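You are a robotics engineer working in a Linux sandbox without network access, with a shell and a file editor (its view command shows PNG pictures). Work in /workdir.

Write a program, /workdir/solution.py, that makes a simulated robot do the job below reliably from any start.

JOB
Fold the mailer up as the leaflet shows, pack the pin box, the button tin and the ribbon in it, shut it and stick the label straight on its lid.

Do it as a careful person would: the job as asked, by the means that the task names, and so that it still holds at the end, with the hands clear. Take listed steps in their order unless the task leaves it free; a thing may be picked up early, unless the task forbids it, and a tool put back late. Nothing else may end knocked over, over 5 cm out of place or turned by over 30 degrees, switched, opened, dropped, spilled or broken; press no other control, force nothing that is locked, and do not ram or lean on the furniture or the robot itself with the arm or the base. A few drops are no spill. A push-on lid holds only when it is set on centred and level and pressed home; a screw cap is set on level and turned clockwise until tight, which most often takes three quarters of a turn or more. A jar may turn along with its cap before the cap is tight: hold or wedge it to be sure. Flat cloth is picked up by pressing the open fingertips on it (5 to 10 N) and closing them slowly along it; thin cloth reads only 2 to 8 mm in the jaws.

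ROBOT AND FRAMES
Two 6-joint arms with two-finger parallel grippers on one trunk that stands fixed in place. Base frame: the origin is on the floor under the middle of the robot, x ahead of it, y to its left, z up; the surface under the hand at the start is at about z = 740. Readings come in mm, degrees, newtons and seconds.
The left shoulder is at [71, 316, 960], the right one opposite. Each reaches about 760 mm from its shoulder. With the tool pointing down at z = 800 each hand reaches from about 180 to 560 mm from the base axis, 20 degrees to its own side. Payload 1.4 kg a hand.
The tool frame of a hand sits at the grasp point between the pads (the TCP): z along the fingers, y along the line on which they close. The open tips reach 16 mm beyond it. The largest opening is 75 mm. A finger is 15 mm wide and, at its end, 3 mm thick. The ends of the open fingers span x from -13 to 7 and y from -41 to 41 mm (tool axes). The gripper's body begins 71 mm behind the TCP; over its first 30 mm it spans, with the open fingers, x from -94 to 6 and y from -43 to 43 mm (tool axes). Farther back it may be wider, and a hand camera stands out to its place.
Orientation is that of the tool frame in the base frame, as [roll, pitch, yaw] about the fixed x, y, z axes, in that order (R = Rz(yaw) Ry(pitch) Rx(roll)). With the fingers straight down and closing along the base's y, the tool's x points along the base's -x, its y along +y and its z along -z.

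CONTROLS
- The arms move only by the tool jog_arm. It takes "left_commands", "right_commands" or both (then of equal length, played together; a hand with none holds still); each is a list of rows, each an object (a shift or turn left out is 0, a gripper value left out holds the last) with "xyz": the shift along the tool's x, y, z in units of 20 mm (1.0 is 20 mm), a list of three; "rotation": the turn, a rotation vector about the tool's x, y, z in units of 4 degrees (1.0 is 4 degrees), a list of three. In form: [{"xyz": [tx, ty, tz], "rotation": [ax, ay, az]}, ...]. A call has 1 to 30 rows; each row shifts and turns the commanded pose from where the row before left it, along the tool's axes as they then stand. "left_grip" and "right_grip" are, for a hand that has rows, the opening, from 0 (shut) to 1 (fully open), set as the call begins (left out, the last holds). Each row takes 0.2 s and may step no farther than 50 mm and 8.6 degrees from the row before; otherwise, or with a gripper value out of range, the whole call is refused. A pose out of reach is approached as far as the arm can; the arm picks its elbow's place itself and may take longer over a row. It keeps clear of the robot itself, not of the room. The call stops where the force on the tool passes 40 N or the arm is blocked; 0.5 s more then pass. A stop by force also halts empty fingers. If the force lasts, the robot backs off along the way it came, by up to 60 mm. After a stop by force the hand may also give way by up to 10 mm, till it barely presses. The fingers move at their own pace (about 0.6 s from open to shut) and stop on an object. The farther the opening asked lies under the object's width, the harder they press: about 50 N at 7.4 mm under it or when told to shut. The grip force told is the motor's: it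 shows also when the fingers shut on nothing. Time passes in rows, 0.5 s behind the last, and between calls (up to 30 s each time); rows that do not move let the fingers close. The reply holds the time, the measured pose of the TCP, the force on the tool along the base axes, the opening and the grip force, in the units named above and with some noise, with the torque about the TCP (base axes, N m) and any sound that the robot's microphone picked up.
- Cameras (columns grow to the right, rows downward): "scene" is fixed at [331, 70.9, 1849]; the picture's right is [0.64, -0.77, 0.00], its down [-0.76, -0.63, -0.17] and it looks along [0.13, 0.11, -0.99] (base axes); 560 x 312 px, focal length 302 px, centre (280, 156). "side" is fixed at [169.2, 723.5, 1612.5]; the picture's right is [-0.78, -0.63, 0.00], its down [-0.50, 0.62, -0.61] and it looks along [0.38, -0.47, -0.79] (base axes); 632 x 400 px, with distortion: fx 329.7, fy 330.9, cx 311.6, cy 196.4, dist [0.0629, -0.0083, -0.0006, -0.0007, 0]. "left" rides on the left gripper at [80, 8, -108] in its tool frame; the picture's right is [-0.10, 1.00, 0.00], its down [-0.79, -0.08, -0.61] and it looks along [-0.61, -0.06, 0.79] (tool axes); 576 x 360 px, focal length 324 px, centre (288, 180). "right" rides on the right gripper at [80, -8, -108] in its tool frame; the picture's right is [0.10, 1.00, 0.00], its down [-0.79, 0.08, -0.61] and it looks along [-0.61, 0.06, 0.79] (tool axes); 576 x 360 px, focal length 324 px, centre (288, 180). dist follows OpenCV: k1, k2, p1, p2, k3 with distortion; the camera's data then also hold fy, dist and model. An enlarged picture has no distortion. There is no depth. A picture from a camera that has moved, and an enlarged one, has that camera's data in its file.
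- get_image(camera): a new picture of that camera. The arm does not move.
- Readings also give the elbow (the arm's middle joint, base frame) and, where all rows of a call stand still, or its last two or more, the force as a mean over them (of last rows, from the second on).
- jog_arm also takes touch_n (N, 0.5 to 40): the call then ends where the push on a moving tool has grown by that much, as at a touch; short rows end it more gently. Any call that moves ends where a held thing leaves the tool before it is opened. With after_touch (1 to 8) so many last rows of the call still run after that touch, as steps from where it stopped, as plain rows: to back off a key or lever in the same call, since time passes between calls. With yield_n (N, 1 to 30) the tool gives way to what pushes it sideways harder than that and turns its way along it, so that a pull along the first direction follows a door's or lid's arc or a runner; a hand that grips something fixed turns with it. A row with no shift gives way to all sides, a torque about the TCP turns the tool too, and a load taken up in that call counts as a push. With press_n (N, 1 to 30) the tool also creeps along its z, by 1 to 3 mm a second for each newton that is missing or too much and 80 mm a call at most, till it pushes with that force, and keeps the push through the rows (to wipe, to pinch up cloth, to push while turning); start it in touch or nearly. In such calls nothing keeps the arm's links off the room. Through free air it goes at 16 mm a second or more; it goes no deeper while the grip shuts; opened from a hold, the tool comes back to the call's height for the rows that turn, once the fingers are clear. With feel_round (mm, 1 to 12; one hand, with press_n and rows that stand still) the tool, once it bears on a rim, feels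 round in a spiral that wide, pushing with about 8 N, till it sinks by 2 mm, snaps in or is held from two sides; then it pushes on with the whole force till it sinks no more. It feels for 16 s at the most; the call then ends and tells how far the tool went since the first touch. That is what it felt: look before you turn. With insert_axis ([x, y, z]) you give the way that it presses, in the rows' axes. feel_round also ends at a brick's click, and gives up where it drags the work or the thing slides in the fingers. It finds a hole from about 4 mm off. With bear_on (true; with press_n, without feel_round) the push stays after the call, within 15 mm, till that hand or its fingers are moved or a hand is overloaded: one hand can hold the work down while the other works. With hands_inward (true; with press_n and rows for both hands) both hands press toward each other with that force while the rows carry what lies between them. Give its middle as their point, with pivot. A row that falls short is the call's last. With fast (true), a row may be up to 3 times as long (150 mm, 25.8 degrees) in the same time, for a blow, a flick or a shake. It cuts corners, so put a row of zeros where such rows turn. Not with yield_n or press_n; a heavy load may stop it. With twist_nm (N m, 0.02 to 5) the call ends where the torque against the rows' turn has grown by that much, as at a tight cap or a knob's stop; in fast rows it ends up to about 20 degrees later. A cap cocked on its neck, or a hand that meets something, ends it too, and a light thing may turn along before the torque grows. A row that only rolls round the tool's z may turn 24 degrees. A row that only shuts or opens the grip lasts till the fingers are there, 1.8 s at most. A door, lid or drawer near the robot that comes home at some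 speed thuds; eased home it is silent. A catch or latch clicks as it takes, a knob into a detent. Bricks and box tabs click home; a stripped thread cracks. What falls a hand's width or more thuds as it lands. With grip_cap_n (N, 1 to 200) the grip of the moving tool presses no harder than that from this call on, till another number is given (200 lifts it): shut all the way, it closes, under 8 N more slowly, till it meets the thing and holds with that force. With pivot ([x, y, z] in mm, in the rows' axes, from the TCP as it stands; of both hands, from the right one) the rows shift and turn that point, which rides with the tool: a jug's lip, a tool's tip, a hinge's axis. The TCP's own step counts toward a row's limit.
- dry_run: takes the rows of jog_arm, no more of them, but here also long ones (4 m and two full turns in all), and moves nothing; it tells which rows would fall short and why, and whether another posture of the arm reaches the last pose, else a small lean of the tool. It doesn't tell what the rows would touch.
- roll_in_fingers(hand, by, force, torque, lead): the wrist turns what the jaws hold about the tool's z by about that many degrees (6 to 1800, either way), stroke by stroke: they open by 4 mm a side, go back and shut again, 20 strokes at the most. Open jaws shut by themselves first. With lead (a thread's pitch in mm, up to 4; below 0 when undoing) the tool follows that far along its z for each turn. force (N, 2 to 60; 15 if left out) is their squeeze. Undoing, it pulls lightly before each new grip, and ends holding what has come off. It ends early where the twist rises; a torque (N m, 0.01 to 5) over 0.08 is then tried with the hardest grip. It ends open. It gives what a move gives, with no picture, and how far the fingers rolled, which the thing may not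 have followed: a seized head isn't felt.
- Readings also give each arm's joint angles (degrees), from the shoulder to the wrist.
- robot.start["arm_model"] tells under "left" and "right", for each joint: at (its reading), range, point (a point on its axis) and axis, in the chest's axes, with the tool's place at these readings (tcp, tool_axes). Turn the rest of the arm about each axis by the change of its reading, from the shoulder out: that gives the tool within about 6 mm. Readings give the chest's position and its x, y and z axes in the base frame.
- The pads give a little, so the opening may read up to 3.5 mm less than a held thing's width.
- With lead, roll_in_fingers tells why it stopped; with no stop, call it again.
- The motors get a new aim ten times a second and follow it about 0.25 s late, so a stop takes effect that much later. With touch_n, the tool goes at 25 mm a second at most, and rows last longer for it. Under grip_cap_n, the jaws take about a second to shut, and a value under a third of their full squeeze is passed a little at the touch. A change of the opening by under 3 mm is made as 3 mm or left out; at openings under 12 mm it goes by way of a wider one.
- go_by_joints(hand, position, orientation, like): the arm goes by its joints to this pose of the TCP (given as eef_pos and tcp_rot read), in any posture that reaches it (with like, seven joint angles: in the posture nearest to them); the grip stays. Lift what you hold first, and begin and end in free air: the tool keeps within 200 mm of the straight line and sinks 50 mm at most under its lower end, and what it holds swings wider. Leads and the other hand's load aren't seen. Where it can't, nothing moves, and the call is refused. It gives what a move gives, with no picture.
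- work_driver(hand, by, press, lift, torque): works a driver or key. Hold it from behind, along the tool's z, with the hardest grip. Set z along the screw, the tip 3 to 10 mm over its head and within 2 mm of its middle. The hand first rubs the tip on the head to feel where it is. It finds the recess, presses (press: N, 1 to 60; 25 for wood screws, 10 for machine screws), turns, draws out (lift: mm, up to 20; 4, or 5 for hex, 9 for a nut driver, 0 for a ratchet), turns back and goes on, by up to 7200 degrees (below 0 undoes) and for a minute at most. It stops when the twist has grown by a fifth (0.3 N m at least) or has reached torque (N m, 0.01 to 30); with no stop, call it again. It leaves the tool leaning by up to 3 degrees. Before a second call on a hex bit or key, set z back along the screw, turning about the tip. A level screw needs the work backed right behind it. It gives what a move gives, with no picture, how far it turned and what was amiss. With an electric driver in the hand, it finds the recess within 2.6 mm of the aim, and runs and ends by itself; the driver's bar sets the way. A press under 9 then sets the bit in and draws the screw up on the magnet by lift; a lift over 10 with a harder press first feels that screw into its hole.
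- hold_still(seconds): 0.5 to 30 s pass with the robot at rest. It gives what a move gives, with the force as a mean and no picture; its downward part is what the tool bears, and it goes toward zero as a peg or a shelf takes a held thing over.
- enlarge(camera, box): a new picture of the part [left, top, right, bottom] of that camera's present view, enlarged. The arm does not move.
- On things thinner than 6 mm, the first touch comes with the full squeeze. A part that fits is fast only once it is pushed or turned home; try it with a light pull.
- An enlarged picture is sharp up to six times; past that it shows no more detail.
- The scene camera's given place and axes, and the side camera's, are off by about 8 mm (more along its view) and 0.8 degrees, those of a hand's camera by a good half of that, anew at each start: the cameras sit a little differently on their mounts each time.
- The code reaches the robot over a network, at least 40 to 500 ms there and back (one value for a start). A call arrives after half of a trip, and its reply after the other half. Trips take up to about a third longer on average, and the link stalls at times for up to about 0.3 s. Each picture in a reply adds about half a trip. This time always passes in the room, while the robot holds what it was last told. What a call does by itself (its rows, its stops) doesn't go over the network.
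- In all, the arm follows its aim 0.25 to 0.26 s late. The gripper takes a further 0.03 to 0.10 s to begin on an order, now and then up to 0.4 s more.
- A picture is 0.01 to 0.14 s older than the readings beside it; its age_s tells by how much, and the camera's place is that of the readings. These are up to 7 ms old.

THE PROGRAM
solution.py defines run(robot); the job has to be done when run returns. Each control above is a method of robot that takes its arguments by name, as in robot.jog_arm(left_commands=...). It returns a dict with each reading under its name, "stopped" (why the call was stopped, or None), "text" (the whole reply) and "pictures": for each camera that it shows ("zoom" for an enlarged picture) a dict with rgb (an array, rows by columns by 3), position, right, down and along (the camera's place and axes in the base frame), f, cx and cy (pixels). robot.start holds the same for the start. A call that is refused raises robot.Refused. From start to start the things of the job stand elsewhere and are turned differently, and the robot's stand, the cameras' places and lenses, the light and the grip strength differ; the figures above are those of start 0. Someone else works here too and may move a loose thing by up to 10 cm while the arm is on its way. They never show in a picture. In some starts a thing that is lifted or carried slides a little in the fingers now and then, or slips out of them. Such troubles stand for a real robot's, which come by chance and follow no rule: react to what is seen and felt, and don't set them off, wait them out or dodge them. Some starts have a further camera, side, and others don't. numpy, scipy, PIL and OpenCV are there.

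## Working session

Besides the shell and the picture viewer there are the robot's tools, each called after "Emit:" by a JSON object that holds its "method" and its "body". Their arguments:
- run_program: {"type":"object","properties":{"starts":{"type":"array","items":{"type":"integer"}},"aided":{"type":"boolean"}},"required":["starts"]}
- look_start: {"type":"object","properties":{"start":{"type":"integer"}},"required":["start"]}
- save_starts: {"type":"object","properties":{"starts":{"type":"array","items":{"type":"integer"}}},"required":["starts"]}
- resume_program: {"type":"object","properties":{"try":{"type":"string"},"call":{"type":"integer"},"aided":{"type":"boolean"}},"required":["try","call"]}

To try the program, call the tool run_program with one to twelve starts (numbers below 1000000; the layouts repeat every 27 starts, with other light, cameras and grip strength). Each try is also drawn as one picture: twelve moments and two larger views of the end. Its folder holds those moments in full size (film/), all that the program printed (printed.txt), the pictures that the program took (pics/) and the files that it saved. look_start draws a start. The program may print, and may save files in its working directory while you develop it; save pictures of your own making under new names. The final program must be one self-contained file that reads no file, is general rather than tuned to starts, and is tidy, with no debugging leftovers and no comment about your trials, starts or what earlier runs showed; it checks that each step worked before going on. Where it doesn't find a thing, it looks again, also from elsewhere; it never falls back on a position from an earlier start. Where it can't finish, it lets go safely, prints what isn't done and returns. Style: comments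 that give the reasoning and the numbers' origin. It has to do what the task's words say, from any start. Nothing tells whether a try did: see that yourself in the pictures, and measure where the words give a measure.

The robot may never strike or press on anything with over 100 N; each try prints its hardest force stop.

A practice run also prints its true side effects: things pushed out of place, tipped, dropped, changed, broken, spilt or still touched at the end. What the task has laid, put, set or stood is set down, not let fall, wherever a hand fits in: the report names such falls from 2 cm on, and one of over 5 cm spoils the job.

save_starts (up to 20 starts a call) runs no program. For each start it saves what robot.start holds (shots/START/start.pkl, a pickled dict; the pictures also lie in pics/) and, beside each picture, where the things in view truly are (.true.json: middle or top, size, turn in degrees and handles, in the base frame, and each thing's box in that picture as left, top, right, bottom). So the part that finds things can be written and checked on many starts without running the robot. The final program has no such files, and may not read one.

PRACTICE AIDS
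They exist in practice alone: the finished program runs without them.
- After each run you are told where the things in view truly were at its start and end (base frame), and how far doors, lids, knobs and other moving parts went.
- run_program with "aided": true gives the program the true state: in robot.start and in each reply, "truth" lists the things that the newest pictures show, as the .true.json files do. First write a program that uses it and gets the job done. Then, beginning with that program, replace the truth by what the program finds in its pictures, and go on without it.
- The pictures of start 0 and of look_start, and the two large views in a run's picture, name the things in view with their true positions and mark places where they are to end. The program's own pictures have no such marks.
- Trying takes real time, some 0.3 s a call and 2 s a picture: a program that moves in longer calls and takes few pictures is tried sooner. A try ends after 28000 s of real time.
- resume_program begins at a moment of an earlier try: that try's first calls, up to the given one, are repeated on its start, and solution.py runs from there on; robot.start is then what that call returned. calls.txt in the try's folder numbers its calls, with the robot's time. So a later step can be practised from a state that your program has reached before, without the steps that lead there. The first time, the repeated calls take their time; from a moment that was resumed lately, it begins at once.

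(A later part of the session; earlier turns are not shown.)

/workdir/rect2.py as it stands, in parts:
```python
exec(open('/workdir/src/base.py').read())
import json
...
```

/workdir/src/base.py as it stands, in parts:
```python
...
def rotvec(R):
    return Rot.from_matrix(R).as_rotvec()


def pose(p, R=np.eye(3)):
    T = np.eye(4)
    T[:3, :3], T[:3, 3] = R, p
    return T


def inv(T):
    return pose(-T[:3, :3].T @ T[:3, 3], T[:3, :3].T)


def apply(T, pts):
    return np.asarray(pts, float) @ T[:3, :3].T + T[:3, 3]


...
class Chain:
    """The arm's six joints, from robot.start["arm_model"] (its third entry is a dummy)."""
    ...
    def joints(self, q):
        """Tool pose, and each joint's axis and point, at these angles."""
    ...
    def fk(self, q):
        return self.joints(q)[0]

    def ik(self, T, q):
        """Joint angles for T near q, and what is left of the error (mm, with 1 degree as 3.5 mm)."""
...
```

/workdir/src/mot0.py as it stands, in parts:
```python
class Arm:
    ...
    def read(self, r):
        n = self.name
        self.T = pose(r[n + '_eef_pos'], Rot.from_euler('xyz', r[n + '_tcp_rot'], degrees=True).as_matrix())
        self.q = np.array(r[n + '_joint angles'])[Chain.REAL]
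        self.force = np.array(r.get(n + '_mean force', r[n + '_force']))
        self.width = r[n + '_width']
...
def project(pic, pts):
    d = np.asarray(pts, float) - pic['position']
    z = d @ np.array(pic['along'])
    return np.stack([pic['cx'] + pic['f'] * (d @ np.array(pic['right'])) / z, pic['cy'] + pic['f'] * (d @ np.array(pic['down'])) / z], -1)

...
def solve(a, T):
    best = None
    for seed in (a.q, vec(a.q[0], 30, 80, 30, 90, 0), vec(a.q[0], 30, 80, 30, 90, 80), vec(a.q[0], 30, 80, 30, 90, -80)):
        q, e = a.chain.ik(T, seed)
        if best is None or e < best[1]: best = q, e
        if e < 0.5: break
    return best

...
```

View /workdir/m1.png

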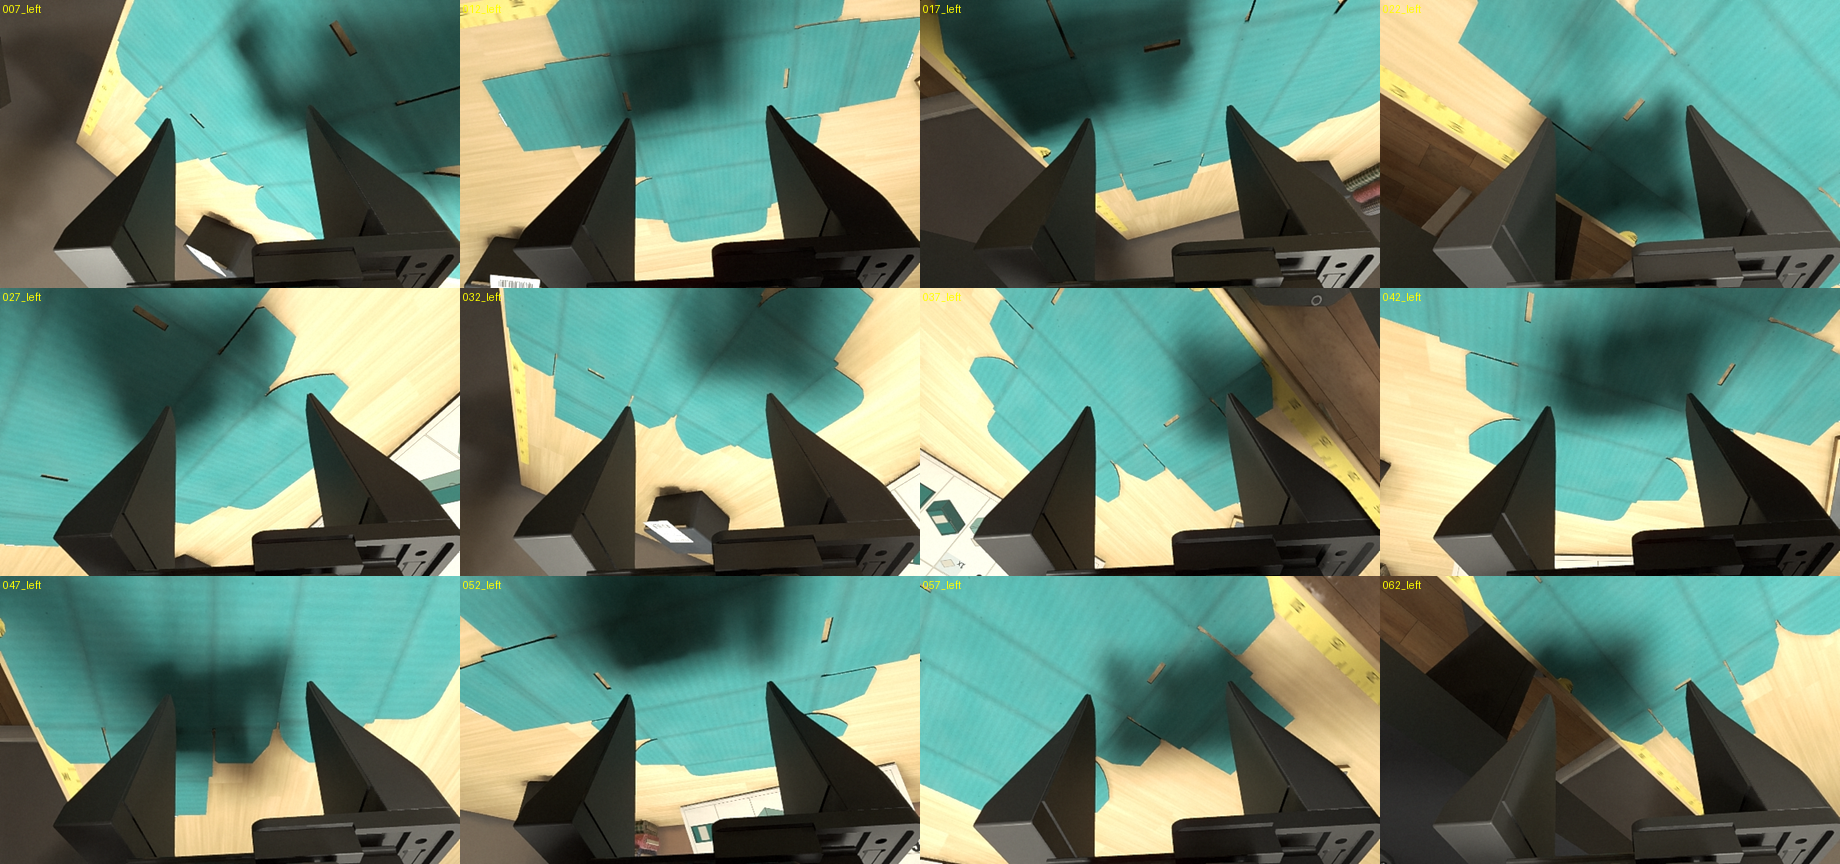

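```bash
cd /workdir; cat > pnp.py <<'E'
exec(open('/workdir/src/base.py').read())
import pickle,sys
from scipy import ndimage as ndi
np.set_printoptions(suppress=True,precision=2,linewidth=200)
arc=lambda cx,cy,r,a0,a1:[(cx+r*np.cos(np.radians(a)),cy+r*np.sin(np.radians(a))) for a in np.linspace(a0,a1,7)]
EAR=[(90.5,52.4),(131,52.9),(134.6,56.6),(134.6,92.4),(110,107),(90.5,108.3)]
HALF=arc(0,-110,10,90,0)+[(90.5,-110)]+[(u,-v) for u,v in EAR[::-1]]+[(90.5,-50.2),(155,-50.2),(155,-46),(220.3,-43.2),(220.3,43.2),(155,46),(155,50.2),(90.5,50.2)]+EAR+[(90.5,110.5),(82.6,110.5),(82.6,113),(97.7,116.6),(109.3,123.9),(122.6,137.2),(133.8,152.8),(133.8,179.7),(82.6,197),(82.6,205),(77.3,205)]+arc(55.3,237,22,0,90)
OUT=np.array(HALF+[(-u,v) for u,v in HALF[::-1]])
S=4
def sdf():
    m=np.zeros((560*S,640*S),np.uint8)
    f=lambda P:np.round(((np.array(P)+[320,200])*S)*16).astype(np.int32)
    cv2.fillPoly(m,[f(OUT)],1,shift=4)
    for s in(1,-1): cv2.fillPoly(m,[f([(s*84.5,-11),(s*89.2,-11),(s*89.2,11),(s*84.5,11)])],0,shift=4)
    return (ndi.distance_transform_edt(1-m)-ndi.distance_transform_edt(m))/S+0.12
SD=sdf()
def sd(P): return ndi.map_coordinates(SD,[(P[:,1]+200)*S,(P[:,0]+320)*S],order=1,mode='nearest')
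def camT(pic): return pose(pic['position'],Rot.from_matrix(np.column_stack([pic['right'],pic['down'],pic['along']])).as_matrix())
def edges(pic):
    im=cv2.GaussianBlur(pic['rgb'].astype('f4'),(0,0),.7); r,g,b=im.transpose(2,0,1)
    t=((g+b)/2-r)/(im.mean(2)+15)
    teal=t>.2; wood=(t<-.1)&(im.mean(2)>70)
    k=np.ones((5,5),np.uint8)
    ok=(cv2.dilate(teal.astype('u1'),k)>0)&(cv2.dilate(wood.astype('u1'),k)>0)
    # half-way in red
    R=r; hi=cv2.dilate(R,k); lo=cv2.erode(R,k); s=R-(hi+lo)/2
    pts=[]
    for dy,dx in((0,1),(1,0)):
        a=s[:s.shape[0]-dy,:s.shape[1]-dx];c=s[dy:,dx:]
        y,x=np.nonzero((a*c<0)&ok[:s.shape[0]-dy,:s.shape[1]-dx]&(np.abs(a-c)>.15*(hi-lo)[:s.shape[0]-dy,:s.shape[1]-dx]))
        w=a[y,x]/(a[y,x]-c[y,x]); pts.append(np.c_[x+dx*w+.5,y+dy*w+.5])
    return np.vstack(pts)
def rays(pic,px): return np.c_[(px[:,0]-pic['cx'])/pic['f'],(px[:,1]-pic['cy'])/pic['f'],np.ones(len(px))]
def res(C,d):
    D=d@C[:3,:3].T;o=C[:3,3];dz=np.minimum(D[:,2],-.05)
    t=(3-o[2])/dz
    return np.minimum(sd(o+D*t[:,None]),sd(o+D*(-o[2]/dz)[:,None]))*250/t
def dT(x): return pose(x[:3],Rot.from_rotvec(np.radians(x[3:6])).as_matrix())
def fit(C,d):
    x=np.zeros(6)
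    for sc in(10,4,1.5,.5):
        s=least_squares(lambda x:np.r_[res(C@dT(x),d[::2]),x*[.3,.3,.3,1,1,1]*sc/10],x,loss='cauchy',f_scale=sc,diff_step=None,x_scale=[4,4,4,1,1,1]);x=s.x
    r=res(C@dT(x),d)
    cov=np.linalg.inv(s.jac.T@s.jac)
    return C@dT(x),x,np.median(abs(r)),np.mean(abs(r)<1),np.sqrt(np.diag(cov)),s.jac.T@s.jac
if __name__=='__main__':
  for f in sys.argv[1:]:
    D=pickle.load(open(f,'rb'))
    for e in D['data']:
        px=edges(e['pic']);d=rays(e['pic'],px);C0=inv(D['M'])@camT(e['pic'])
        C,x,med,inl,sig,H=fit(C0,d);e.update(C=D['M']@C,ok=inl,H=H,d=d);e['cam']=camT(e['pic']);e['px']=px
        Tt=e['C']@inv(e['cam'])@e['T']
        if f==sys.argv[1]: print(e['hand'][0],e['q'].round(),len(d),round(med,2),round(inl,2),'tcp',(Tt[:3,3]-e['T'][:3,3]).round(1),'rot',np.degrees(rotvec(Tt[:3,:3]@e['T'][:3,:3].T)).round(1),'sig',sig[:3].max().round(1))
    pickle.dump(D,open(f.replace('data','fit'),'wb'))
E
python3 pnp.py runs/006_start2/data.pkl runs/006_start19/data.pkl
```

```text
l [ 30.  34. 104.  32.  58.  -3.] 407 0.2 0.96 tcp [-0.8 -1.   3. ] rot [-0.5 -0.3 -0.5] sig 0.3
l [49. 46. 61. 79. 91. 52.] 1107 0.29 0.95 tcp [ 1.  -4.  -2.8] rot [-0.7  0.4 -0.3] sig 0.4
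l [ 42.  17. 134.   3.  82. -41.] 723 0.24 0.89 tcp [-6.  -0.9 -2.2] rot [-0.2 -0.1 -1. ] sig 0.2
l [ 50.  28. 110.  44. 102. -82.] 673 0.25 0.97 tcp [-3.7  3.1 -2.8] rot [-0.7  0.4 -0.3] sig 0.4
l [ 39.  33.  99.  38. 104.  -2.] 573 0.37 0.76 tcp [-3.9 -5.4 -2.7] rot [-0.4  0.5 -0.8] sig 0.5
l [ 27.  48.  59.  71.  74. -23.] 814 0.22 0.99 tcp [-4.3 -4.2  0.4] rot [-0.6 -0.1 -0.6] sig 0.4
l [ 41.   2. 130.  30.  84.  96.] 966 0.21 0.98 tcp [ 3.2 -1.6  1.1] rot [-0.2  0.1 -0.6] sig 0.4
l [43. 41. 79. 59. 92. 71.] 1156 0.32 0.92 tcp [ 2.3 -2.6 -1.7] rot [-0.4  0.2 -0.3] sig 0.4
l [ 47.  66.  36.  78.  95. -30.] 763 0.21 0.94 tcp [-4.5  0.4 -4.2] rot [-0.5  0.6 -0.5] sig 0.6
l [ 53.  30. 106.  30. 106.  46.] 1121 0.36 0.77 tcp [-0.8 -3.1 -2.9] rot [-0.   0.5 -0.7] sig 0.2
l [ 29.  28. 104.  51.  82.  76.] 914 0.28 0.94 tcp [ 3.6 -3.6 -0.8] rot [-0.7 -0.4 -0.7] sig 0.8
l [ 55.  28.  88.  63.  92. -63.] 815 0.17 0.97 tcp [-5.9  2.2 -2.7] rot [-0.1  0.4 -0.3] sig 1.1
l [29. 44. 82. 49. 67. 34.] 815 0.27 0.94 tcp [ 0.8 -4.2  1.2] rot [-0.6 -0.1 -0.9] sig 0.3
l [ 29.  31. 103.  49.  66.  19.] 932 0.26 0.94 tcp [ 1.  -4.6  0.7] rot [-0.7 -0.3 -0.6] sig 0.2
l [31. 47. 67. 74. 84.  3.] 1106 0.26 0.95 tcp [-0.7 -4.1 -0.8] rot [-0.9 -0.3 -0.1] sig 0.3
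l [ 33.  32. 100.  35.  84.  72.] 994 0.31 0.94 tcp [ 3.2 -1.5  0.5] rot [-0.4  0.4 -0.6] sig 0.3
l [ 25.  24.  99.  46.  64. -88.] 1042 0.23 0.92 tcp [-4.8  0.5 -0.4] rot [-0.6 -0.1 -0.8] sig 0.4
l [45. 63. 47. 69. 80. 54.] 913 0.35 0.89 tcp [ 2.  -2.5 -2.1] rot [-0.2  0.4 -0.4] sig 0.3
l [  41.   40.   68.   71.   91. -109.] 1357 0.25 0.95 tcp [-5.1  2.1 -3. ] rot [-0.7  0.5 -0.7] sig 0.3
l [ 42.   8. 116.  51.  78. -18.] 942 0.29 0.89 tcp [-5.1 -3.3  0.5] rot [-0.4 -0.  -0.8] sig 0.5
l [ 46.  21. 117.  22.  96. -66.] 1016 0.28 0.96 tcp [-4.   1.2 -3.3] rot [-0.4  0.4 -0.7] sig 0.2
l [ 42.  49.  55.  73. 100. -28.] 883 0.21 0.94 tcp [-6.5 -3.2 -3.9] rot [-0.6  0.5 -0.9] sig 0.8
l [ 54.  29.  91.  50. 118. -21.] 648 0.22 0.98 tcp [-4.6 -1.1 -5.7] rot [ 0.   0.7 -0.5] sig 0.6
l [45. 51. 71. 55. 76. -2.] 551 0.19 0.97 tcp [-3.7 -1.5 -0.2] rot [-0.3  0.3 -1.1] sig 0.9
r [36. 24. 99. 55. 80. 39.] 1172 0.36 0.91 tcp [-1.5 -5.1  4.3] rot [-2.4 -2.1  0.9] sig 0.4
r [ 34.  41.  77.  68.  88. -84.] 1034 0.25 0.98 tcp [9.5 3.3 9.5] rot [-2.6 -2.6  1.7] sig 0.2
r [ 55.  66.  40.  72. 117.  33.] 1127 0.29 0.84 tcp [-2.5 -1.1  9.1] rot [-2.1 -2.2  0.5] sig 0.2
r [  44.   54.   62.   71.   78. -102.] 1259 0.35 0.85 tcp [9.7 4.8 6.4] rot [-2.4 -3.3  1.5] sig 0.5
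r [46. 25. 96. 58. 96. 57.] 1147 0.31 0.87 tcp [-4.5 -1.   6. ] rot [-1.9 -2.2  1.1] sig 0.4
r [ 24.  25. 106.  37.  71.  55.] 1465 0.31 0.94 tcp [-6.5 -2.6  1.8] rot [-2.4 -1.7  0.6] sig 0.3
r [ 41.  29.  94.  56.  90. -86.] 1100 0.28 0.95 tcp [ 8.8  1.3 10.4] rot [-2.7 -2.8  0.8] sig 0.5
r [ 39.  22. 101.  58.  86. -93.] 934 0.22 0.99 tcp [9.4 3.1 9.9] rot [-2.7 -2.8  1.3] sig 0.5
r [ 50.  34.  80.  70. 108.  62.] 1240 0.31 0.8 tcp [-2.8  0.9  7.4] rot [-1.5 -2.2  1. ] sig 0.4
r [45. 32. 97. 44. 88. 59.] 1022 0.32 0.77 tcp [-4.8 -2.1  4.4] rot [-2.  -2.5  0.9] sig 0.3
r [38. 22. 96. 66. 90. 20.] 1468 0.29 0.93 tcp [-0.3 -2.8  7.2] rot [-2.1 -2.   1.4] sig 0.4
r [54. 56. 57. 67. 90.  0.] 713 0.21 0.99 tcp [ 5.1 -4.4  7.7] rot [-2.1 -2.6  0.9] sig 0.6
r [43. 52. 70. 59. 91. 57.] 821 0.25 0.75 tcp [-5.2 -2.1  5. ] rot [-1.6 -2.5  1.5] sig 0.3
r [31. 33. 96. 40. 90. 42.] 1020 0.23 0.92 tcp [-6.  -2.   5.7] rot [-2.7 -1.4  0.5] sig 0.4
r [ 35.  30. 109.  21.  69.  28.] 1147 0.38 0.79 tcp [-0.9 -8.   0.3] rot [-2.6 -1.9 -0. ] sig 0.5
r [ 54.  50.  65.  68.  92. -82.] 1120 0.22 0.95 tcp [10.6  4.6 10.3] rot [-2.1 -3.4  1.1] sig 0.4
r [ 37.  22. 108.  49.  84. -66.] 1008 0.3 0.88 tcp [ 7.9 -1.5  9.3] rot [-2.9 -2.7  1.3] sig 0.2
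r [ 29.  35.  90.  47.  66. -23.] 1165 0.39 0.76 tcp [ 2.4 -9.2  1.7] rot [-2.8 -2.1  1. ] sig 0.4
r [ 49.  60.  40.  80.  89. -18.] 962 0.23 0.91 tcp [ 7.2 -3.9  8.5] rot [-2.2 -2.4  1.1] sig 0.7
r [ 47.  35. 101.  51. 101.  92.] 737 0.25 0.92 tcp [-3.3  3.   5.9] rot [-1.2 -2.4  1.2] sig 0.5
r [ 32.  39.  90.  62.  79. -80.] 1123 0.33 0.84 tcp [11.   0.1  6.4] rot [-2.7 -2.6  1.8] sig 0.2
r [48. 52. 54. 69. 94. -6.] 1021 0.27 0.97 tcp [ 2.8 -4.7  8.4] rot [-2.3 -2.4  0.6] sig 0.5
r [ 35.  24. 115.  43.  75. 106.] 481 0.23 0.92 tcp [-5.2  1.8  3.7] rot [-1.6 -2.7  1.5] sig 1.4
r [54. 36. 88. 53. 85. 75.] 1271 0.37 0.83 tcp [-2.2 -1.6  4.1] rot [-1.4 -2.7  0.7] sig 0.3
```

```bash
cd /workdir; cat > emodel.py <<'E'
from pnp import *
def logT(T): return np.r_[T[:3,3],np.degrees(rotvec(T[:3,:3]))]
def grav(ch,q):
    F,ax,pt=ch.joints(q)
    coms=[(pt[1]+pt[2])/2,(pt[2]+pt[3])/2,(pt[3]+pt[4])/2,pt[5],apply(F,[-44,0,-90])];ms=[1.2,1.0,.45,.35,.6]
    return np.array([sum(m*9.81e-3*np.cross(c-pt[j],-Z)@ax[j] for k,(c,m) in enumerate(zip(coms,ms)) if k+1>=j) for j in range(6)])
for f in sys.argv[1:]:
  D=pickle.load(open(f,'rb'))
  for h in('left','right'):
    ch=Chain(D['model'][h],np.array(D['chest']));E=[e for e in D['data'] if e['hand']==h]
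    for e in E:
        e['q']=ch.ik(e['T'],e['q'])[0]; e['g']=grav(ch,e['q']); e['mount']=inv(e['T'])@e['cam']; e['W']=np.linalg.cholesky(np.linalg.inv(np.linalg.inv(e['H'])+np.diag([.3,.3,.3,.05,.05,.05])**2)).T
    print(f,h,np.mean([logT(e['mount']) for e in E],0),np.std([logT(e['mount']) for e in E],0))
    for name,use in[('mount+base',[1,1,0,0,0]),('+off',[1,1,1,0,0]),('+flex',[1,1,1,1,0]),('+back',[1,1,1,1,1])]:
        pri=np.r_[[5,5,5,.5,.5,.5],[1,1,.3,.1,.1,.5] if name!='mount+base' else [20,20,20,5,5,5],np.ones(6)*2,np.ones(6)*.5,np.ones(6)*.5]*np.repeat(np.array(use)+1e-6,6)
        def pred(x,e):
            B=pose(D['M'][:3,3]);q=e['q']+x[12:18]+x[18:24]*e['g']+x[24:30]*np.tanh(e['g']/.03)
            return B@dT(x[6:12])@inv(B)@ch.fk(q)@e['mount']@dT(x[:6])
        s=least_squares(lambda x:np.r_[np.concatenate([e['W']@logT(inv(e['C'])@pred(x*pri,e)) for e in E]),x],np.zeros(30));x=s.x*pri
        tip=np.array([apply(pred(x,e)@inv(e['mount']),[0,0,16])-apply(e['C']@inv(e['mount']),[0,0,16]) for e in E])
        print('  ',name,round(s.cost),'tip rms',tip.std(0),'mount',x[:6],'base',x[6:12],'off',x[12:18],'flex',x[18:24] if use[3] else '',x[24:] if use[4] else '')
E
python3 emodel.py runs/006_start2/fit.pkl runs/006_start19/fit.pkl
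```

```text
runs/006_start2/fit.pkl left [  79.44    7.53 -107.98  -28.4   -31.33   91.75] [0.14 0.2  0.16 0.05 0.06 0.04]
   mount+base 844 tip rms [0.92 1.31 1.31] mount [-3.45  1.48  0.37 -0.1  -0.51  0.53] base [-1.09 -0.24 -2.18 -0.38  0.26  0.07] off [-0. -0. -0. -0. -0. -0.] flex  
   +off 428 tip rms [0.85 0.93 0.4 ] mount [-4.84  1.23  0.65 -0.05 -0.05  0.13] base [-1.28  1.85 -0.22  0.38 -0.41 -0.47] off [-0.5   0.44 -0.13 -0.32 -1.14 -0.42] flex  
   +flex 343 tip rms [0.74 0.89 0.41] mount [-4.69  0.58  1.53 -0.04 -0.06  0.15] base [-0.11  0.58 -0.06  0.22 -0.56 -0.52] off [-0.53 -0.27 -0.43 -0.14 -1.15 -0.38] flex [-0.    0.05  0.1   0.62  0.84  0.01] 
   +back 325 tip rms [0.71 0.91 0.42] mount [-4.66  0.6   1.46 -0.03 -0.05  0.16] base [-0.03  0.47 -0.03  0.21 -0.57 -0.5 ] off [-0.53 -0.23 -0.23 -0.19 -1.16 -0.4 ] flex [0.   0.05 0.06 0.39 0.48 0.01] [ 0.   -0.01 -0.01  0.13  0.07  0.4 ]
runs/006_start2/fit.pkl right [  78.95   -7.92 -108.44  -30.58  -27.67   81.09] [0.11 0.2  0.13 0.06 0.05 0.04]
   mount+base 2399 tip rms [2.01 1.2  2.75] mount [ -6.16   3.17 -10.55   0.55   0.27  -0.3 ] base [ 6.92 -0.99 -3.2  -1.96 -2.53  0.57] off [ 0.  0.  0.  0.  0. -0.] flex  
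   +off 439 tip rms [0.93 1.09 0.37] mount [-4.56  2.74 -9.6   0.59  0.06  0.15] base [ 1.19  1.97  0.16 -0.06 -0.33 -0.87] off [ 1.1   0.16  0.02 -0.54  3.08 -0.93] flex  
   +flex 351 tip rms [0.88 1.02 0.37] mount [-4.57  1.69 -8.17  0.53  0.1   0.16] base [ 1.79  2.61  0.06  0.02 -0.33 -0.92] off [ 1.14 -0.56 -0.05 -0.28  3.15 -0.94] flex [ 0.    0.05  0.01  0.91  0.54 -0.  ] 
   +back 337 tip rms [0.85 0.99 0.36] mount [-4.55  1.7  -8.18  0.52  0.1   0.16] base [ 1.86  2.7   0.07  0.04 -0.3  -0.95] off [ 1.16 -0.6   0.2  -0.31  3.18 -0.96] flex [-0.    0.06 -0.04  0.59  0.3  -0.  ] [-0.   -0.04  0.01  0.1   0.05 -0.01]
runs/006_start19/fit.pkl left [  79.46    7.52 -107.88  -28.41  -31.41   91.76] [0.12 0.16 0.14 0.07 0.08 0.04]
   mount+base 2125 tip rms [2.01 1.26 2.8 ] mount [-0.92  3.42 -7.27 -0.05  0.27 -0.12] base [ 3.59  4.5  -2.77  2.05 -1.25 -0.73] off [ 0.  0.  0.  0.  0. -0.] flex  
   +off 371 tip rms [0.82 0.86 0.42] mount [-0.57  3.3  -6.83 -0.15 -0.04 -0.08] base [ 2.2  -2.   -0.04  0.37 -0.19  0.01] off [ 0.52 -0.2   0.66 -0.26  2.2  -0.24] flex  
   +flex 277 tip rms [0.65 0.8  0.41] mount [-0.5   2.66 -5.99 -0.14 -0.05 -0.05] base [ 3.01 -2.73  0.04  0.21 -0.33  0.  ] off [ 0.52 -0.7   0.18  0.02  2.21 -0.21] flex [ 0.    0.04  0.08  0.69  0.56 -0.  ] 
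   +back 265 tip rms [0.62 0.79 0.4 ] mount [-0.48  2.66 -6.07 -0.14 -0.04 -0.04] base [ 3.14 -2.85  0.08  0.22 -0.35  0.01] off [ 0.51 -0.65  0.33  0.01  2.18 -0.22] flex [ 0.    0.04  0.05  0.48  0.3  -0.  ] [ 0.   -0.04  0.02  0.09  0.05 -0.08]
runs/006_start19/fit.pkl right [  79.     -7.84 -108.36  -30.52  -27.73   81.14] [0.14 0.18 0.14 0.08 0.08 0.05]
   mount+base 707 tip rms [1.24 1.19 1.08] mount [-4.73 -2.75  5.8   0.08  0.82 -1.2 ] base [ 2.04 -3.83 -3.84 -1.35 -0.4   0.39] off [ 0.  0.  0. -0.  0.  0.] flex  
   +off 459 tip rms [0.72 1.07 0.55] mount [-1.48 -2.    5.1   0.09 -0.04 -0.07] base [ 3.08  3.1  -0.04 -0.24 -0.5   0.47] off [-0.1   0.15  0.75 -0.03  0.77 -1.49] flex  
   +flex 333 tip rms [0.66 1.02 0.49] mount [-1.6  -3.61  7.17  0.05  0.02 -0.04] base [ 2.84  2.96  0.05 -0.19 -0.46  0.29] off [-0.08 -0.22  0.6   0.42  0.84 -1.64] flex [ 0.    0.03 -0.07  1.02  0.61  0.  ] 
   +back 302 tip rms [0.66 0.95 0.49] mount [-1.64 -3.65  7.21  0.06 -0.01 -0.04] base [ 2.83  3.01  0.02 -0.17 -0.45  0.21] off [-0.07 -0.23  0.71  0.45  0.85 -1.74] flex [-0.    0.03 -0.11  0.65  0.37  0.  ] [ 0.   -0.01  0.04  0.14  0.03  0.01]
```

```bash
cd /workdir
cat > track.py <<'E'
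from pnp import *
exec(open('emodel.py').read().split('for f in')[0])
for f in sys.argv[1:]:
  D=pickle.load(open(f,'rb'))
  for h in('left','right'):
    ch=Chain(D['model'][h],np.array(D['chest']));E=[e for e in D['data'] if e['hand']==h]
    Q=np.array([ch.ik(e['T'],e['q'])[0] for e in E]);C=np.array([ch.ik(e['cmd'],e['q'])[0] for e in E]);G=np.array([grav(ch,q) for q in Q])
    err=(Q-C)[1:];dq=np.diff(C,axis=0)
    print(h,'mean',err.mean(0),'std',err.std(0))
    for j in range(6):
        A=np.c_[np.ones(len(err)),np.sign(dq[:,j]),G[1:,j]];x=np.linalg.lstsq(A,err[:,j],rcond=None)[0]
        print('   ',j,x,(err[:,j]-A@x).std().round(2), G[:,j].mean().round(2))
    P=np.array([e['T'][:3,3]-e['cmd'][:3,3] for e in E]);print(P.mean(0),P.std(0),P[::4].ravel())
E
python3 track.py runs/006_start2/fit.pkl runs/006_start19/fit.pkl
```

```text
left mean [ 0.13  0.16 -0.23  0.14 -0.04  0.06] std [0.36 0.68 0.46 0.33 0.49 0.52]
    0 [ 0.17 -0.29  0.  ] 0.21 0.0
    1 [-0.3  -0.69  0.06] 0.24 8.83
    2 [ 1.87 -0.21 -0.47] 0.4 4.53
    3 [ 0.05 -0.06  0.47] 0.3 0.22
    4 [ 0.02 -0.32  1.6 ] 0.11 0.04
    5 [   0.07   -0.49 -844.44] 0.2 -0.0
[-0.37 -0.84 -0.17] [1.5  1.68 3.76] [-0.98  1.95 -0.64 -2.97 -0.15  0.44  0.94 -0.82  3.81  0.74 -2.02  6.08 -0.58 -2.18 -3.74  0.88 -2.    5.39]
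right mean [-0.03  0.32 -0.25  0.   -0.19  0.07] std [0.29 0.77 0.74 0.42 0.45 0.46]
    0 [-0.06 -0.26  0.  ] 0.13 0.0
    1 [ 1.35 -0.44 -0.11] 0.55 9.11
    2 [-2.81 -0.29  0.56] 0.63 4.51
    3 [-0.03 -0.16  0.4 ] 0.37 0.11
    4 [-0.19 -0.38  0.58] 0.16 0.02
    5 [ 0.02 -0.42 28.58] 0.18 0.0
[ 0.5   0.62 -0.87] [2.01 1.87 3.39] [ 2.29 -4.16  2.81 -0.06  1.18 -2.29  1.33  1.36 -4.15 -2.45  1.45 -5.46 -0.52 -0.72 -3.79  0.44  1.12 -3.21]
left mean [ 0.03 -0.2   0.01  0.04 -0.23  0.11] std [0.27 0.72 0.61 0.48 0.46 0.42]
    0 [ 0.04 -0.23  0.  ] 0.15 0.0
    1 [-0.17 -0.67  0.01] 0.32 8.58
    2 [-0.12 -0.38  0.  ] 0.49 4.49
    3 [ 0.15 -0.41 -0.34] 0.32 0.19
    4 [-0.13 -0.45 -0.02] 0.13 0.02
    5 [  0.1   -0.38 -65.68] 0.18 0.0
[-0.34 -0.55  1.35] [1.39 1.75 3.14] [-1.24  5.19  2.56 -2.13 -0.48  2.14  1.08 -1.16 -1.04  0.52  0.29 -2.45 -2.87 -1.88  4.63  2.34 -2.72  0.07]
right mean [ 0.03  0.32 -0.09  0.09 -0.12  0.12] std [0.28 0.8  0.71 0.49 0.44 0.47]
    0 [ 0.02 -0.26  0.  ] 0.1 0.0
    1 [ 2.44 -0.3  -0.22] 0.63 9.69
    2 [-2.59 -0.38  0.55] 0.58 4.59
    3 [ 0.02 -0.21  0.28] 0.43 0.12
    4 [-0.13 -0.36  0.91] 0.12 0.03
    5 [   0.03   -0.47 4786.17] 0.14 0.0
[-0.5   0.21 -1.6 ] [1.94 1.55 3.92] [ 2.76 -0.91  3.46 -2.22  2.61  2.64 -0.51  3.18 -3.77  0.49 -1.55  5.24 -1.33 -1.77 -0.99  0.41 -1.62 -3.93]
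```

```bash
cd /workdir; cat > outl.py <<'E'
from pnp import *
P=[];PX=[];RR=[]
for f in ['runs/006_start2/fit.pkl','runs/006_start19/fit.pkl']:
  D=pickle.load(open(f,'rb'))
  for e in D['data']:
    C=inv(D['M'])@e['C'];d=e['d'];Dd=d@C[:3,:3].T;o=C[:3,3];t=(3-o[2])/Dd[:,2]
    a=o+Dd*t[:,None];b=o+Dd*(-o[2]/Dd[:,2])[:,None];sa,sb=sd(a),sd(b)
    k=(abs(np.minimum(sa,sb))<2.5)
    P.append(np.c_[np.where((sa<sb)[:,None],a,b),np.minimum(sa,sb),sb-sa,t][k])
P=np.vstack(P)
Q=np.c_[abs(P[:,0]),P[:,1]]
H=np.array(HALF+[(0,259)]+[(84.5,-11),(89.2,-11),(89.2,11),(84.5,11),(84.5,-11)])
for a,b in zip(H[:-1],H[1:]):
    L=np.linalg.norm(b-a)
    if L<6 or L>120:continue
    t=(Q-a)@(b-a)/L;n=(Q-a)@np.array([(b-a)[1],-(b-a)[0]])/L
    k=(t>1.5)&(t<L-1.5)&(abs(n)<1.5)
    if k.sum()<20: continue
    m=lambda kk:(round(float(np.median(n[kk])),2) if kk.sum()>5 else None)
    print(a.round(1),b.round(1),k.sum(),'first',m(k&(t<L/3)),'last',m(k&(t>2*L/3)),'top',m(k&(P[:,4]>.5)),'bottom',m(k&(P[:,4]<-.5)),'L/R',m(k&(P[:,0]<0)),m(k&(P[:,0]>0)))
E
python3 outl.py
```

```text
[  10. -110.] [  90.5 -110. ] 7193 first 0.04 last 0.04 top 0.06 bottom 0.03 L/R 0.06 0.05
[  90.5 -108.3] [ 110. -107.] 1598 first -0.3 last -0.21 top -0.27 bottom -0.24 L/R -0.22 -0.29
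[ 110. -107.] [134.6 -92.4] 2547 first -0.18 last -0.11 top -0.15 bottom -0.18 L/R -0.13 -0.17
[134.6 -92.4] [134.6 -56.6] 4588 first 0.08 last 0.05 top 0.06 bottom 0.08 L/R 0.06 0.05
[131.  -52.9] [ 90.5 -52.4] 698 first 0.37 last -0.03 top -0.09 bottom -0.11 L/R 0.02 0.15
[ 90.5 -50.2] [155.  -50.2] 3716 first -0.38 last 0.2 top 0.17 bottom 0.16 L/R 0.16 0.19
[155. -46.] [220.3 -43.2] 5173 first 0.26 last 0.06 top 0.13 bottom 0.25 L/R 0.19 0.19
[220.3 -43.2] [220.3  43.2] 6439 first -0.11 last -0.18 top -0.1 bottom None L/R -0.08 -0.1
[220.3  43.2] [155.  46.] 5713 first 0.04 last 0.18 top 0.13 bottom 0.18 L/R 0.15 0.12
[155.   50.2] [90.5 50.2] 3383 first 0.14 last -0.39 top 0.11 bottom 0.28 L/R 0.13 0.14
[90.5 52.4] [131.   52.9] 685 first -0.19 last 0.28 top -0.19 bottom -0.2 L/R -0.03 -0.17
[134.6  56.6] [134.6  92.4] 4007 first 0.07 last 0.05 top 0.07 bottom 0.01 L/R 0.07 0.05
[134.6  92.4] [110. 107.] 3517 first -0.28 last -0.41 top -0.35 bottom -0.18 L/R -0.36 -0.32
[110. 107.] [ 90.5 108.3] 2395 first -0.47 last -0.59 top -0.57 bottom -0.4 L/R -0.49 -0.59
[ 90.5 110.5] [ 82.6 110.5] 306 first 0.02 last 0.54 top -0.08 bottom 0.33 L/R 0.21 0.17
[ 82.6 113. ] [ 97.7 116.6] 1133 first 0.2 last 0.01 top 0.33 bottom 0.12 L/R 0.22 0.22
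[ 97.7 116.6] [109.3 123.9] 1347 first -0.09 last -0.13 top -0.04 bottom -0.13 L/R -0.09 -0.11
[109.3 123.9] [122.6 137.2] 1810 first -0.17 last -0.12 top -0.02 bottom -0.08 L/R -0.04 -0.05
[122.6 137.2] [133.8 152.8] 1436 first -0.08 last -0.06 top -0.07 bottom -0.04 L/R -0.06 -0.05
[133.8 152.8] [133.8 179.7] 2205 first -0.06 last -0.06 top -0.06 bottom 0.02 L/R -0.06 -0.07
[133.8 179.7] [ 82.6 197. ] 4408 first 0.01 last 0.42 top 0.24 bottom None L/R 0.24 0.23
[ 82.6 197. ] [ 82.6 205. ] 391 first -0.09 last -0.34 top -0.28 bottom 0.07 L/R -0.17 -0.2
[ 77.3 205. ] [ 77.3 237. ] 1835 first -0.16 last -0.03 top -0.08 bottom -0.03 L/R -0.05 -0.08
[ 55.3 259. ] [  0. 259.] 2845 first 0.02 last 0.04 top 0.04 bottom None L/R 0.03 0.04
[ 89.2 -11. ] [89.2 11. ] 2514 first 0.13 last 0.11 top 0.1 bottom 0.19 L/R 0.09 0.17
[84.5 11. ] [ 84.5 -11. ] 2404 first 0.22 last 0.25 top 0.31 bottom 0.17 L/R 0.22 0.27
```

```bash
cd /workdir; cat > tips.py <<'E'
from pnp import *
def tips(pics):
    g=np.max([p['rgb'][...,1] for p in pics],0).astype('f4')
    return g
ims=[]
for f in ['runs/006_start2/fit.pkl','runs/006_start19/fit.pkl']:
  D=pickle.load(open(f,'rb'))
  for h in('left','right'):
    g=np.percentile([e['pic']['rgb'][...,1] for e in D['data'] if e['hand']==h][:7],80,axis=0).astype('u1')
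    ims.append(cv2.resize(g[110:200,160:420],None,fx=3,fy=3,interpolation=cv2.INTER_CUBIC))
cv2.imwrite('m1.png',np.vstack([np.hstack(ims[:2]),np.hstack(ims[2:])]))
E
python3 tips.py
cat > src/base.py <<'E'
import numpy as np
import cv2
from scipy import ndimage
from scipy.optimize import least_squares
from scipy.spatial.transform import Rotation as Rot

X, Y, Z = np.eye(3)


class Trouble(Exception):
    """A step that could not be done; the text says which."""


# ---------------------------------------------------------------------------------------------- geometry

def vec(*a):
    return np.array(a, float)


def unit(a):
    a = np.asarray(a, float)
    return a / np.linalg.norm(a)


def sin(deg):
    return np.sin(np.radians(deg))


def cos(deg):
    return np.cos(np.radians(deg))


def heading(v):
    return np.degrees(np.arctan2(v[1], v[0]))


def wrap(deg, period=360):
    return (deg + period / 2) % period - period / 2


def turn(axis, deg):
    return cv2.Rodrigues(unit(axis) * np.radians(deg))[0]


def rotvec(R):
    return Rot.from_matrix(R).as_rotvec()


def pose(p, R=np.eye(3)):
    T = np.eye(4)
    T[:3, :3], T[:3, 3] = R, p
    return T


def nudge(x):
    """A small pose change from six numbers: mm and a rotation vector in degrees."""
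    return pose(x[:3], cv2.Rodrigues(np.radians(x[3:6]))[0])


def inv(T):
    return pose(-T[:3, :3].T @ T[:3, 3], T[:3, :3].T)


def apply(T, pts):
    return np.asarray(pts, float) @ T[:3, :3].T + T[:3, 3]


def shifted(T, by):
    return pose(T[:3, 3] + by, T[:3, :3])


def about(point, axis, deg):
    R = turn(axis, deg)
    return pose(point - R @ np.asarray(point, float), R)


def axes(z, x=None, y=None):
    """Tool axes with the fingers along z, and x or y as near as can be to the given one."""
    z = unit(z)
    x = np.cross(y, z) if x is None else np.asarray(x, float)
    x = unit(x - z * (z @ x))
    return np.column_stack([x, np.cross(z, x), z])


def between(A, B, t):
    R = A[:3, :3] @ cv2.Rodrigues(t * rotvec(A[:3, :3].T @ B[:3, :3]))[0]
    return pose(A[:3, 3] + t * (B[:3, 3] - A[:3, 3]), R)


def gap(A, B):
    return np.linalg.norm(A[:3, 3] - B[:3, 3]), np.degrees(np.linalg.norm(rotvec(A[:3, :3].T @ B[:3, :3])))


def cross(a, b):
    """np.cross for rows of three, without its overhead."""
    return a[..., [1, 2, 0]] * b[..., [2, 0, 1]] - a[..., [2, 0, 1]] * b[..., [1, 2, 0]]


class Chain:
    """The arm's six joints, from robot.start["arm_model"] (its third entry is a dummy)."""
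    REAL = [0, 1, 3, 4, 5, 6]
    # Rough masses (kg) of upper arm, forearm, the two wrist links and the gripper of an arm this size.
    MASS = np.triu(np.tile([1.2, 1.0, 0.45, 0.35, 0.6], (6, 1)), -1)

    def __init__(self, model, chest):
        self.q0 = np.array(model['at'])[self.REAL]
        self.axis = np.array([unit(a) for a in np.array(model['axis'])[self.REAL]])
        self.point = np.array(model['point'])[self.REAL] + chest
        self.lo, self.hi = np.array(model['range'])[self.REAL].T
        self.tool = pose(np.array(model['tcp']) + chest, Rot.from_matrix(np.array(model['tool_axes']).T).as_matrix())
        self.K = np.array([[[0, -a[2], a[1]], [a[2], 0, -a[0]], [-a[1], a[0], 0]] for a in self.axis])
        self.KK = self.K @ self.K

    def joints(self, q):
        """Tool pose, and each joint's axis and point, at these angles."""
        a = np.radians(q - self.q0)[:, None, None]
        Rs = np.eye(3) + np.sin(a) * self.K + (1 - np.cos(a)) * self.KK
        R, t, ax, pt = np.eye(3), np.zeros(3), [], []
        for Ri, w, p in zip(Rs, self.axis, self.point):
            ax.append(R @ w)
            pt.append(R @ p + t)
            R = R @ Ri
            t = pt[-1] - R @ p
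        return pose(t, R) @ self.tool, np.array(ax), np.array(pt)

    def fk(self, q):
        return self.joints(q)[0]

    def weight(self, q):
        """Torque of the arm's own weight on each joint (N m)."""
        T, ax, pt = self.joints(q)
        middles = np.vstack([(pt[1:4] + pt[2:5]) / 2, pt[5], apply(T, [-44, 0, -90])])
        lever = self.MASS @ middles - self.MASS.sum(1)[:, None] * pt
        return 9.81e-3 * (cross(lever, -Z) * ax).sum(1)

    def ik(self, T, q):
        """Joint angles for T near q, and what is left of the error (mm, with 1 degree as 3.5 mm)."""
        q, last = np.array(q, float), np.inf
        for i in range(40):
            F, ax, pt = self.joints(q)
            e = np.r_[T[:3, 3] - F[:3, 3], 200 * cv2.Rodrigues(T[:3, :3] @ F[:3, :3].T)[0].ravel()]
            left = np.linalg.norm(e)
            if left < 0.05 or (i > 8 and left > 0.995 * last):
                break
            last = left
            J = np.vstack([cross(ax, F[:3, 3] - pt).T, 200 * ax.T])
            dq = np.degrees(np.linalg.solve(J.T @ J + 100 * np.eye(6), J.T @ e))
            q = np.clip(q + dq * min(1, 25 / (np.abs(dq).max() + 1e-9)), self.lo, self.hi)
        return q, left
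E
python3 - <<'E'
exec(open('/workdir/src/base.py').read())
import pickle,time
d=pickle.load(open('/workdir/shots/0/start.pkl','rb'))
c=Chain(d['arm_model']['left'],np.array(d['chest position']))
from pnp import *
exec(open('/workdir/emodel.py').read().split('for f in')[0])
q=vec(30,30,100,40,70,20)
print(c.weight(q),grav(c,q)); t=time.time(); T=c.fk(q)
for i in range(100): c.ik(T,q+3)
print((time.time()-t)*10,'ms')
E
```

```text
[ 0.    8.43  4.54  0.33  0.19 -0.  ] [ 0.    8.43  4.54  0.33  0.19 -0.  ]
0.2398371696472168 ms
```

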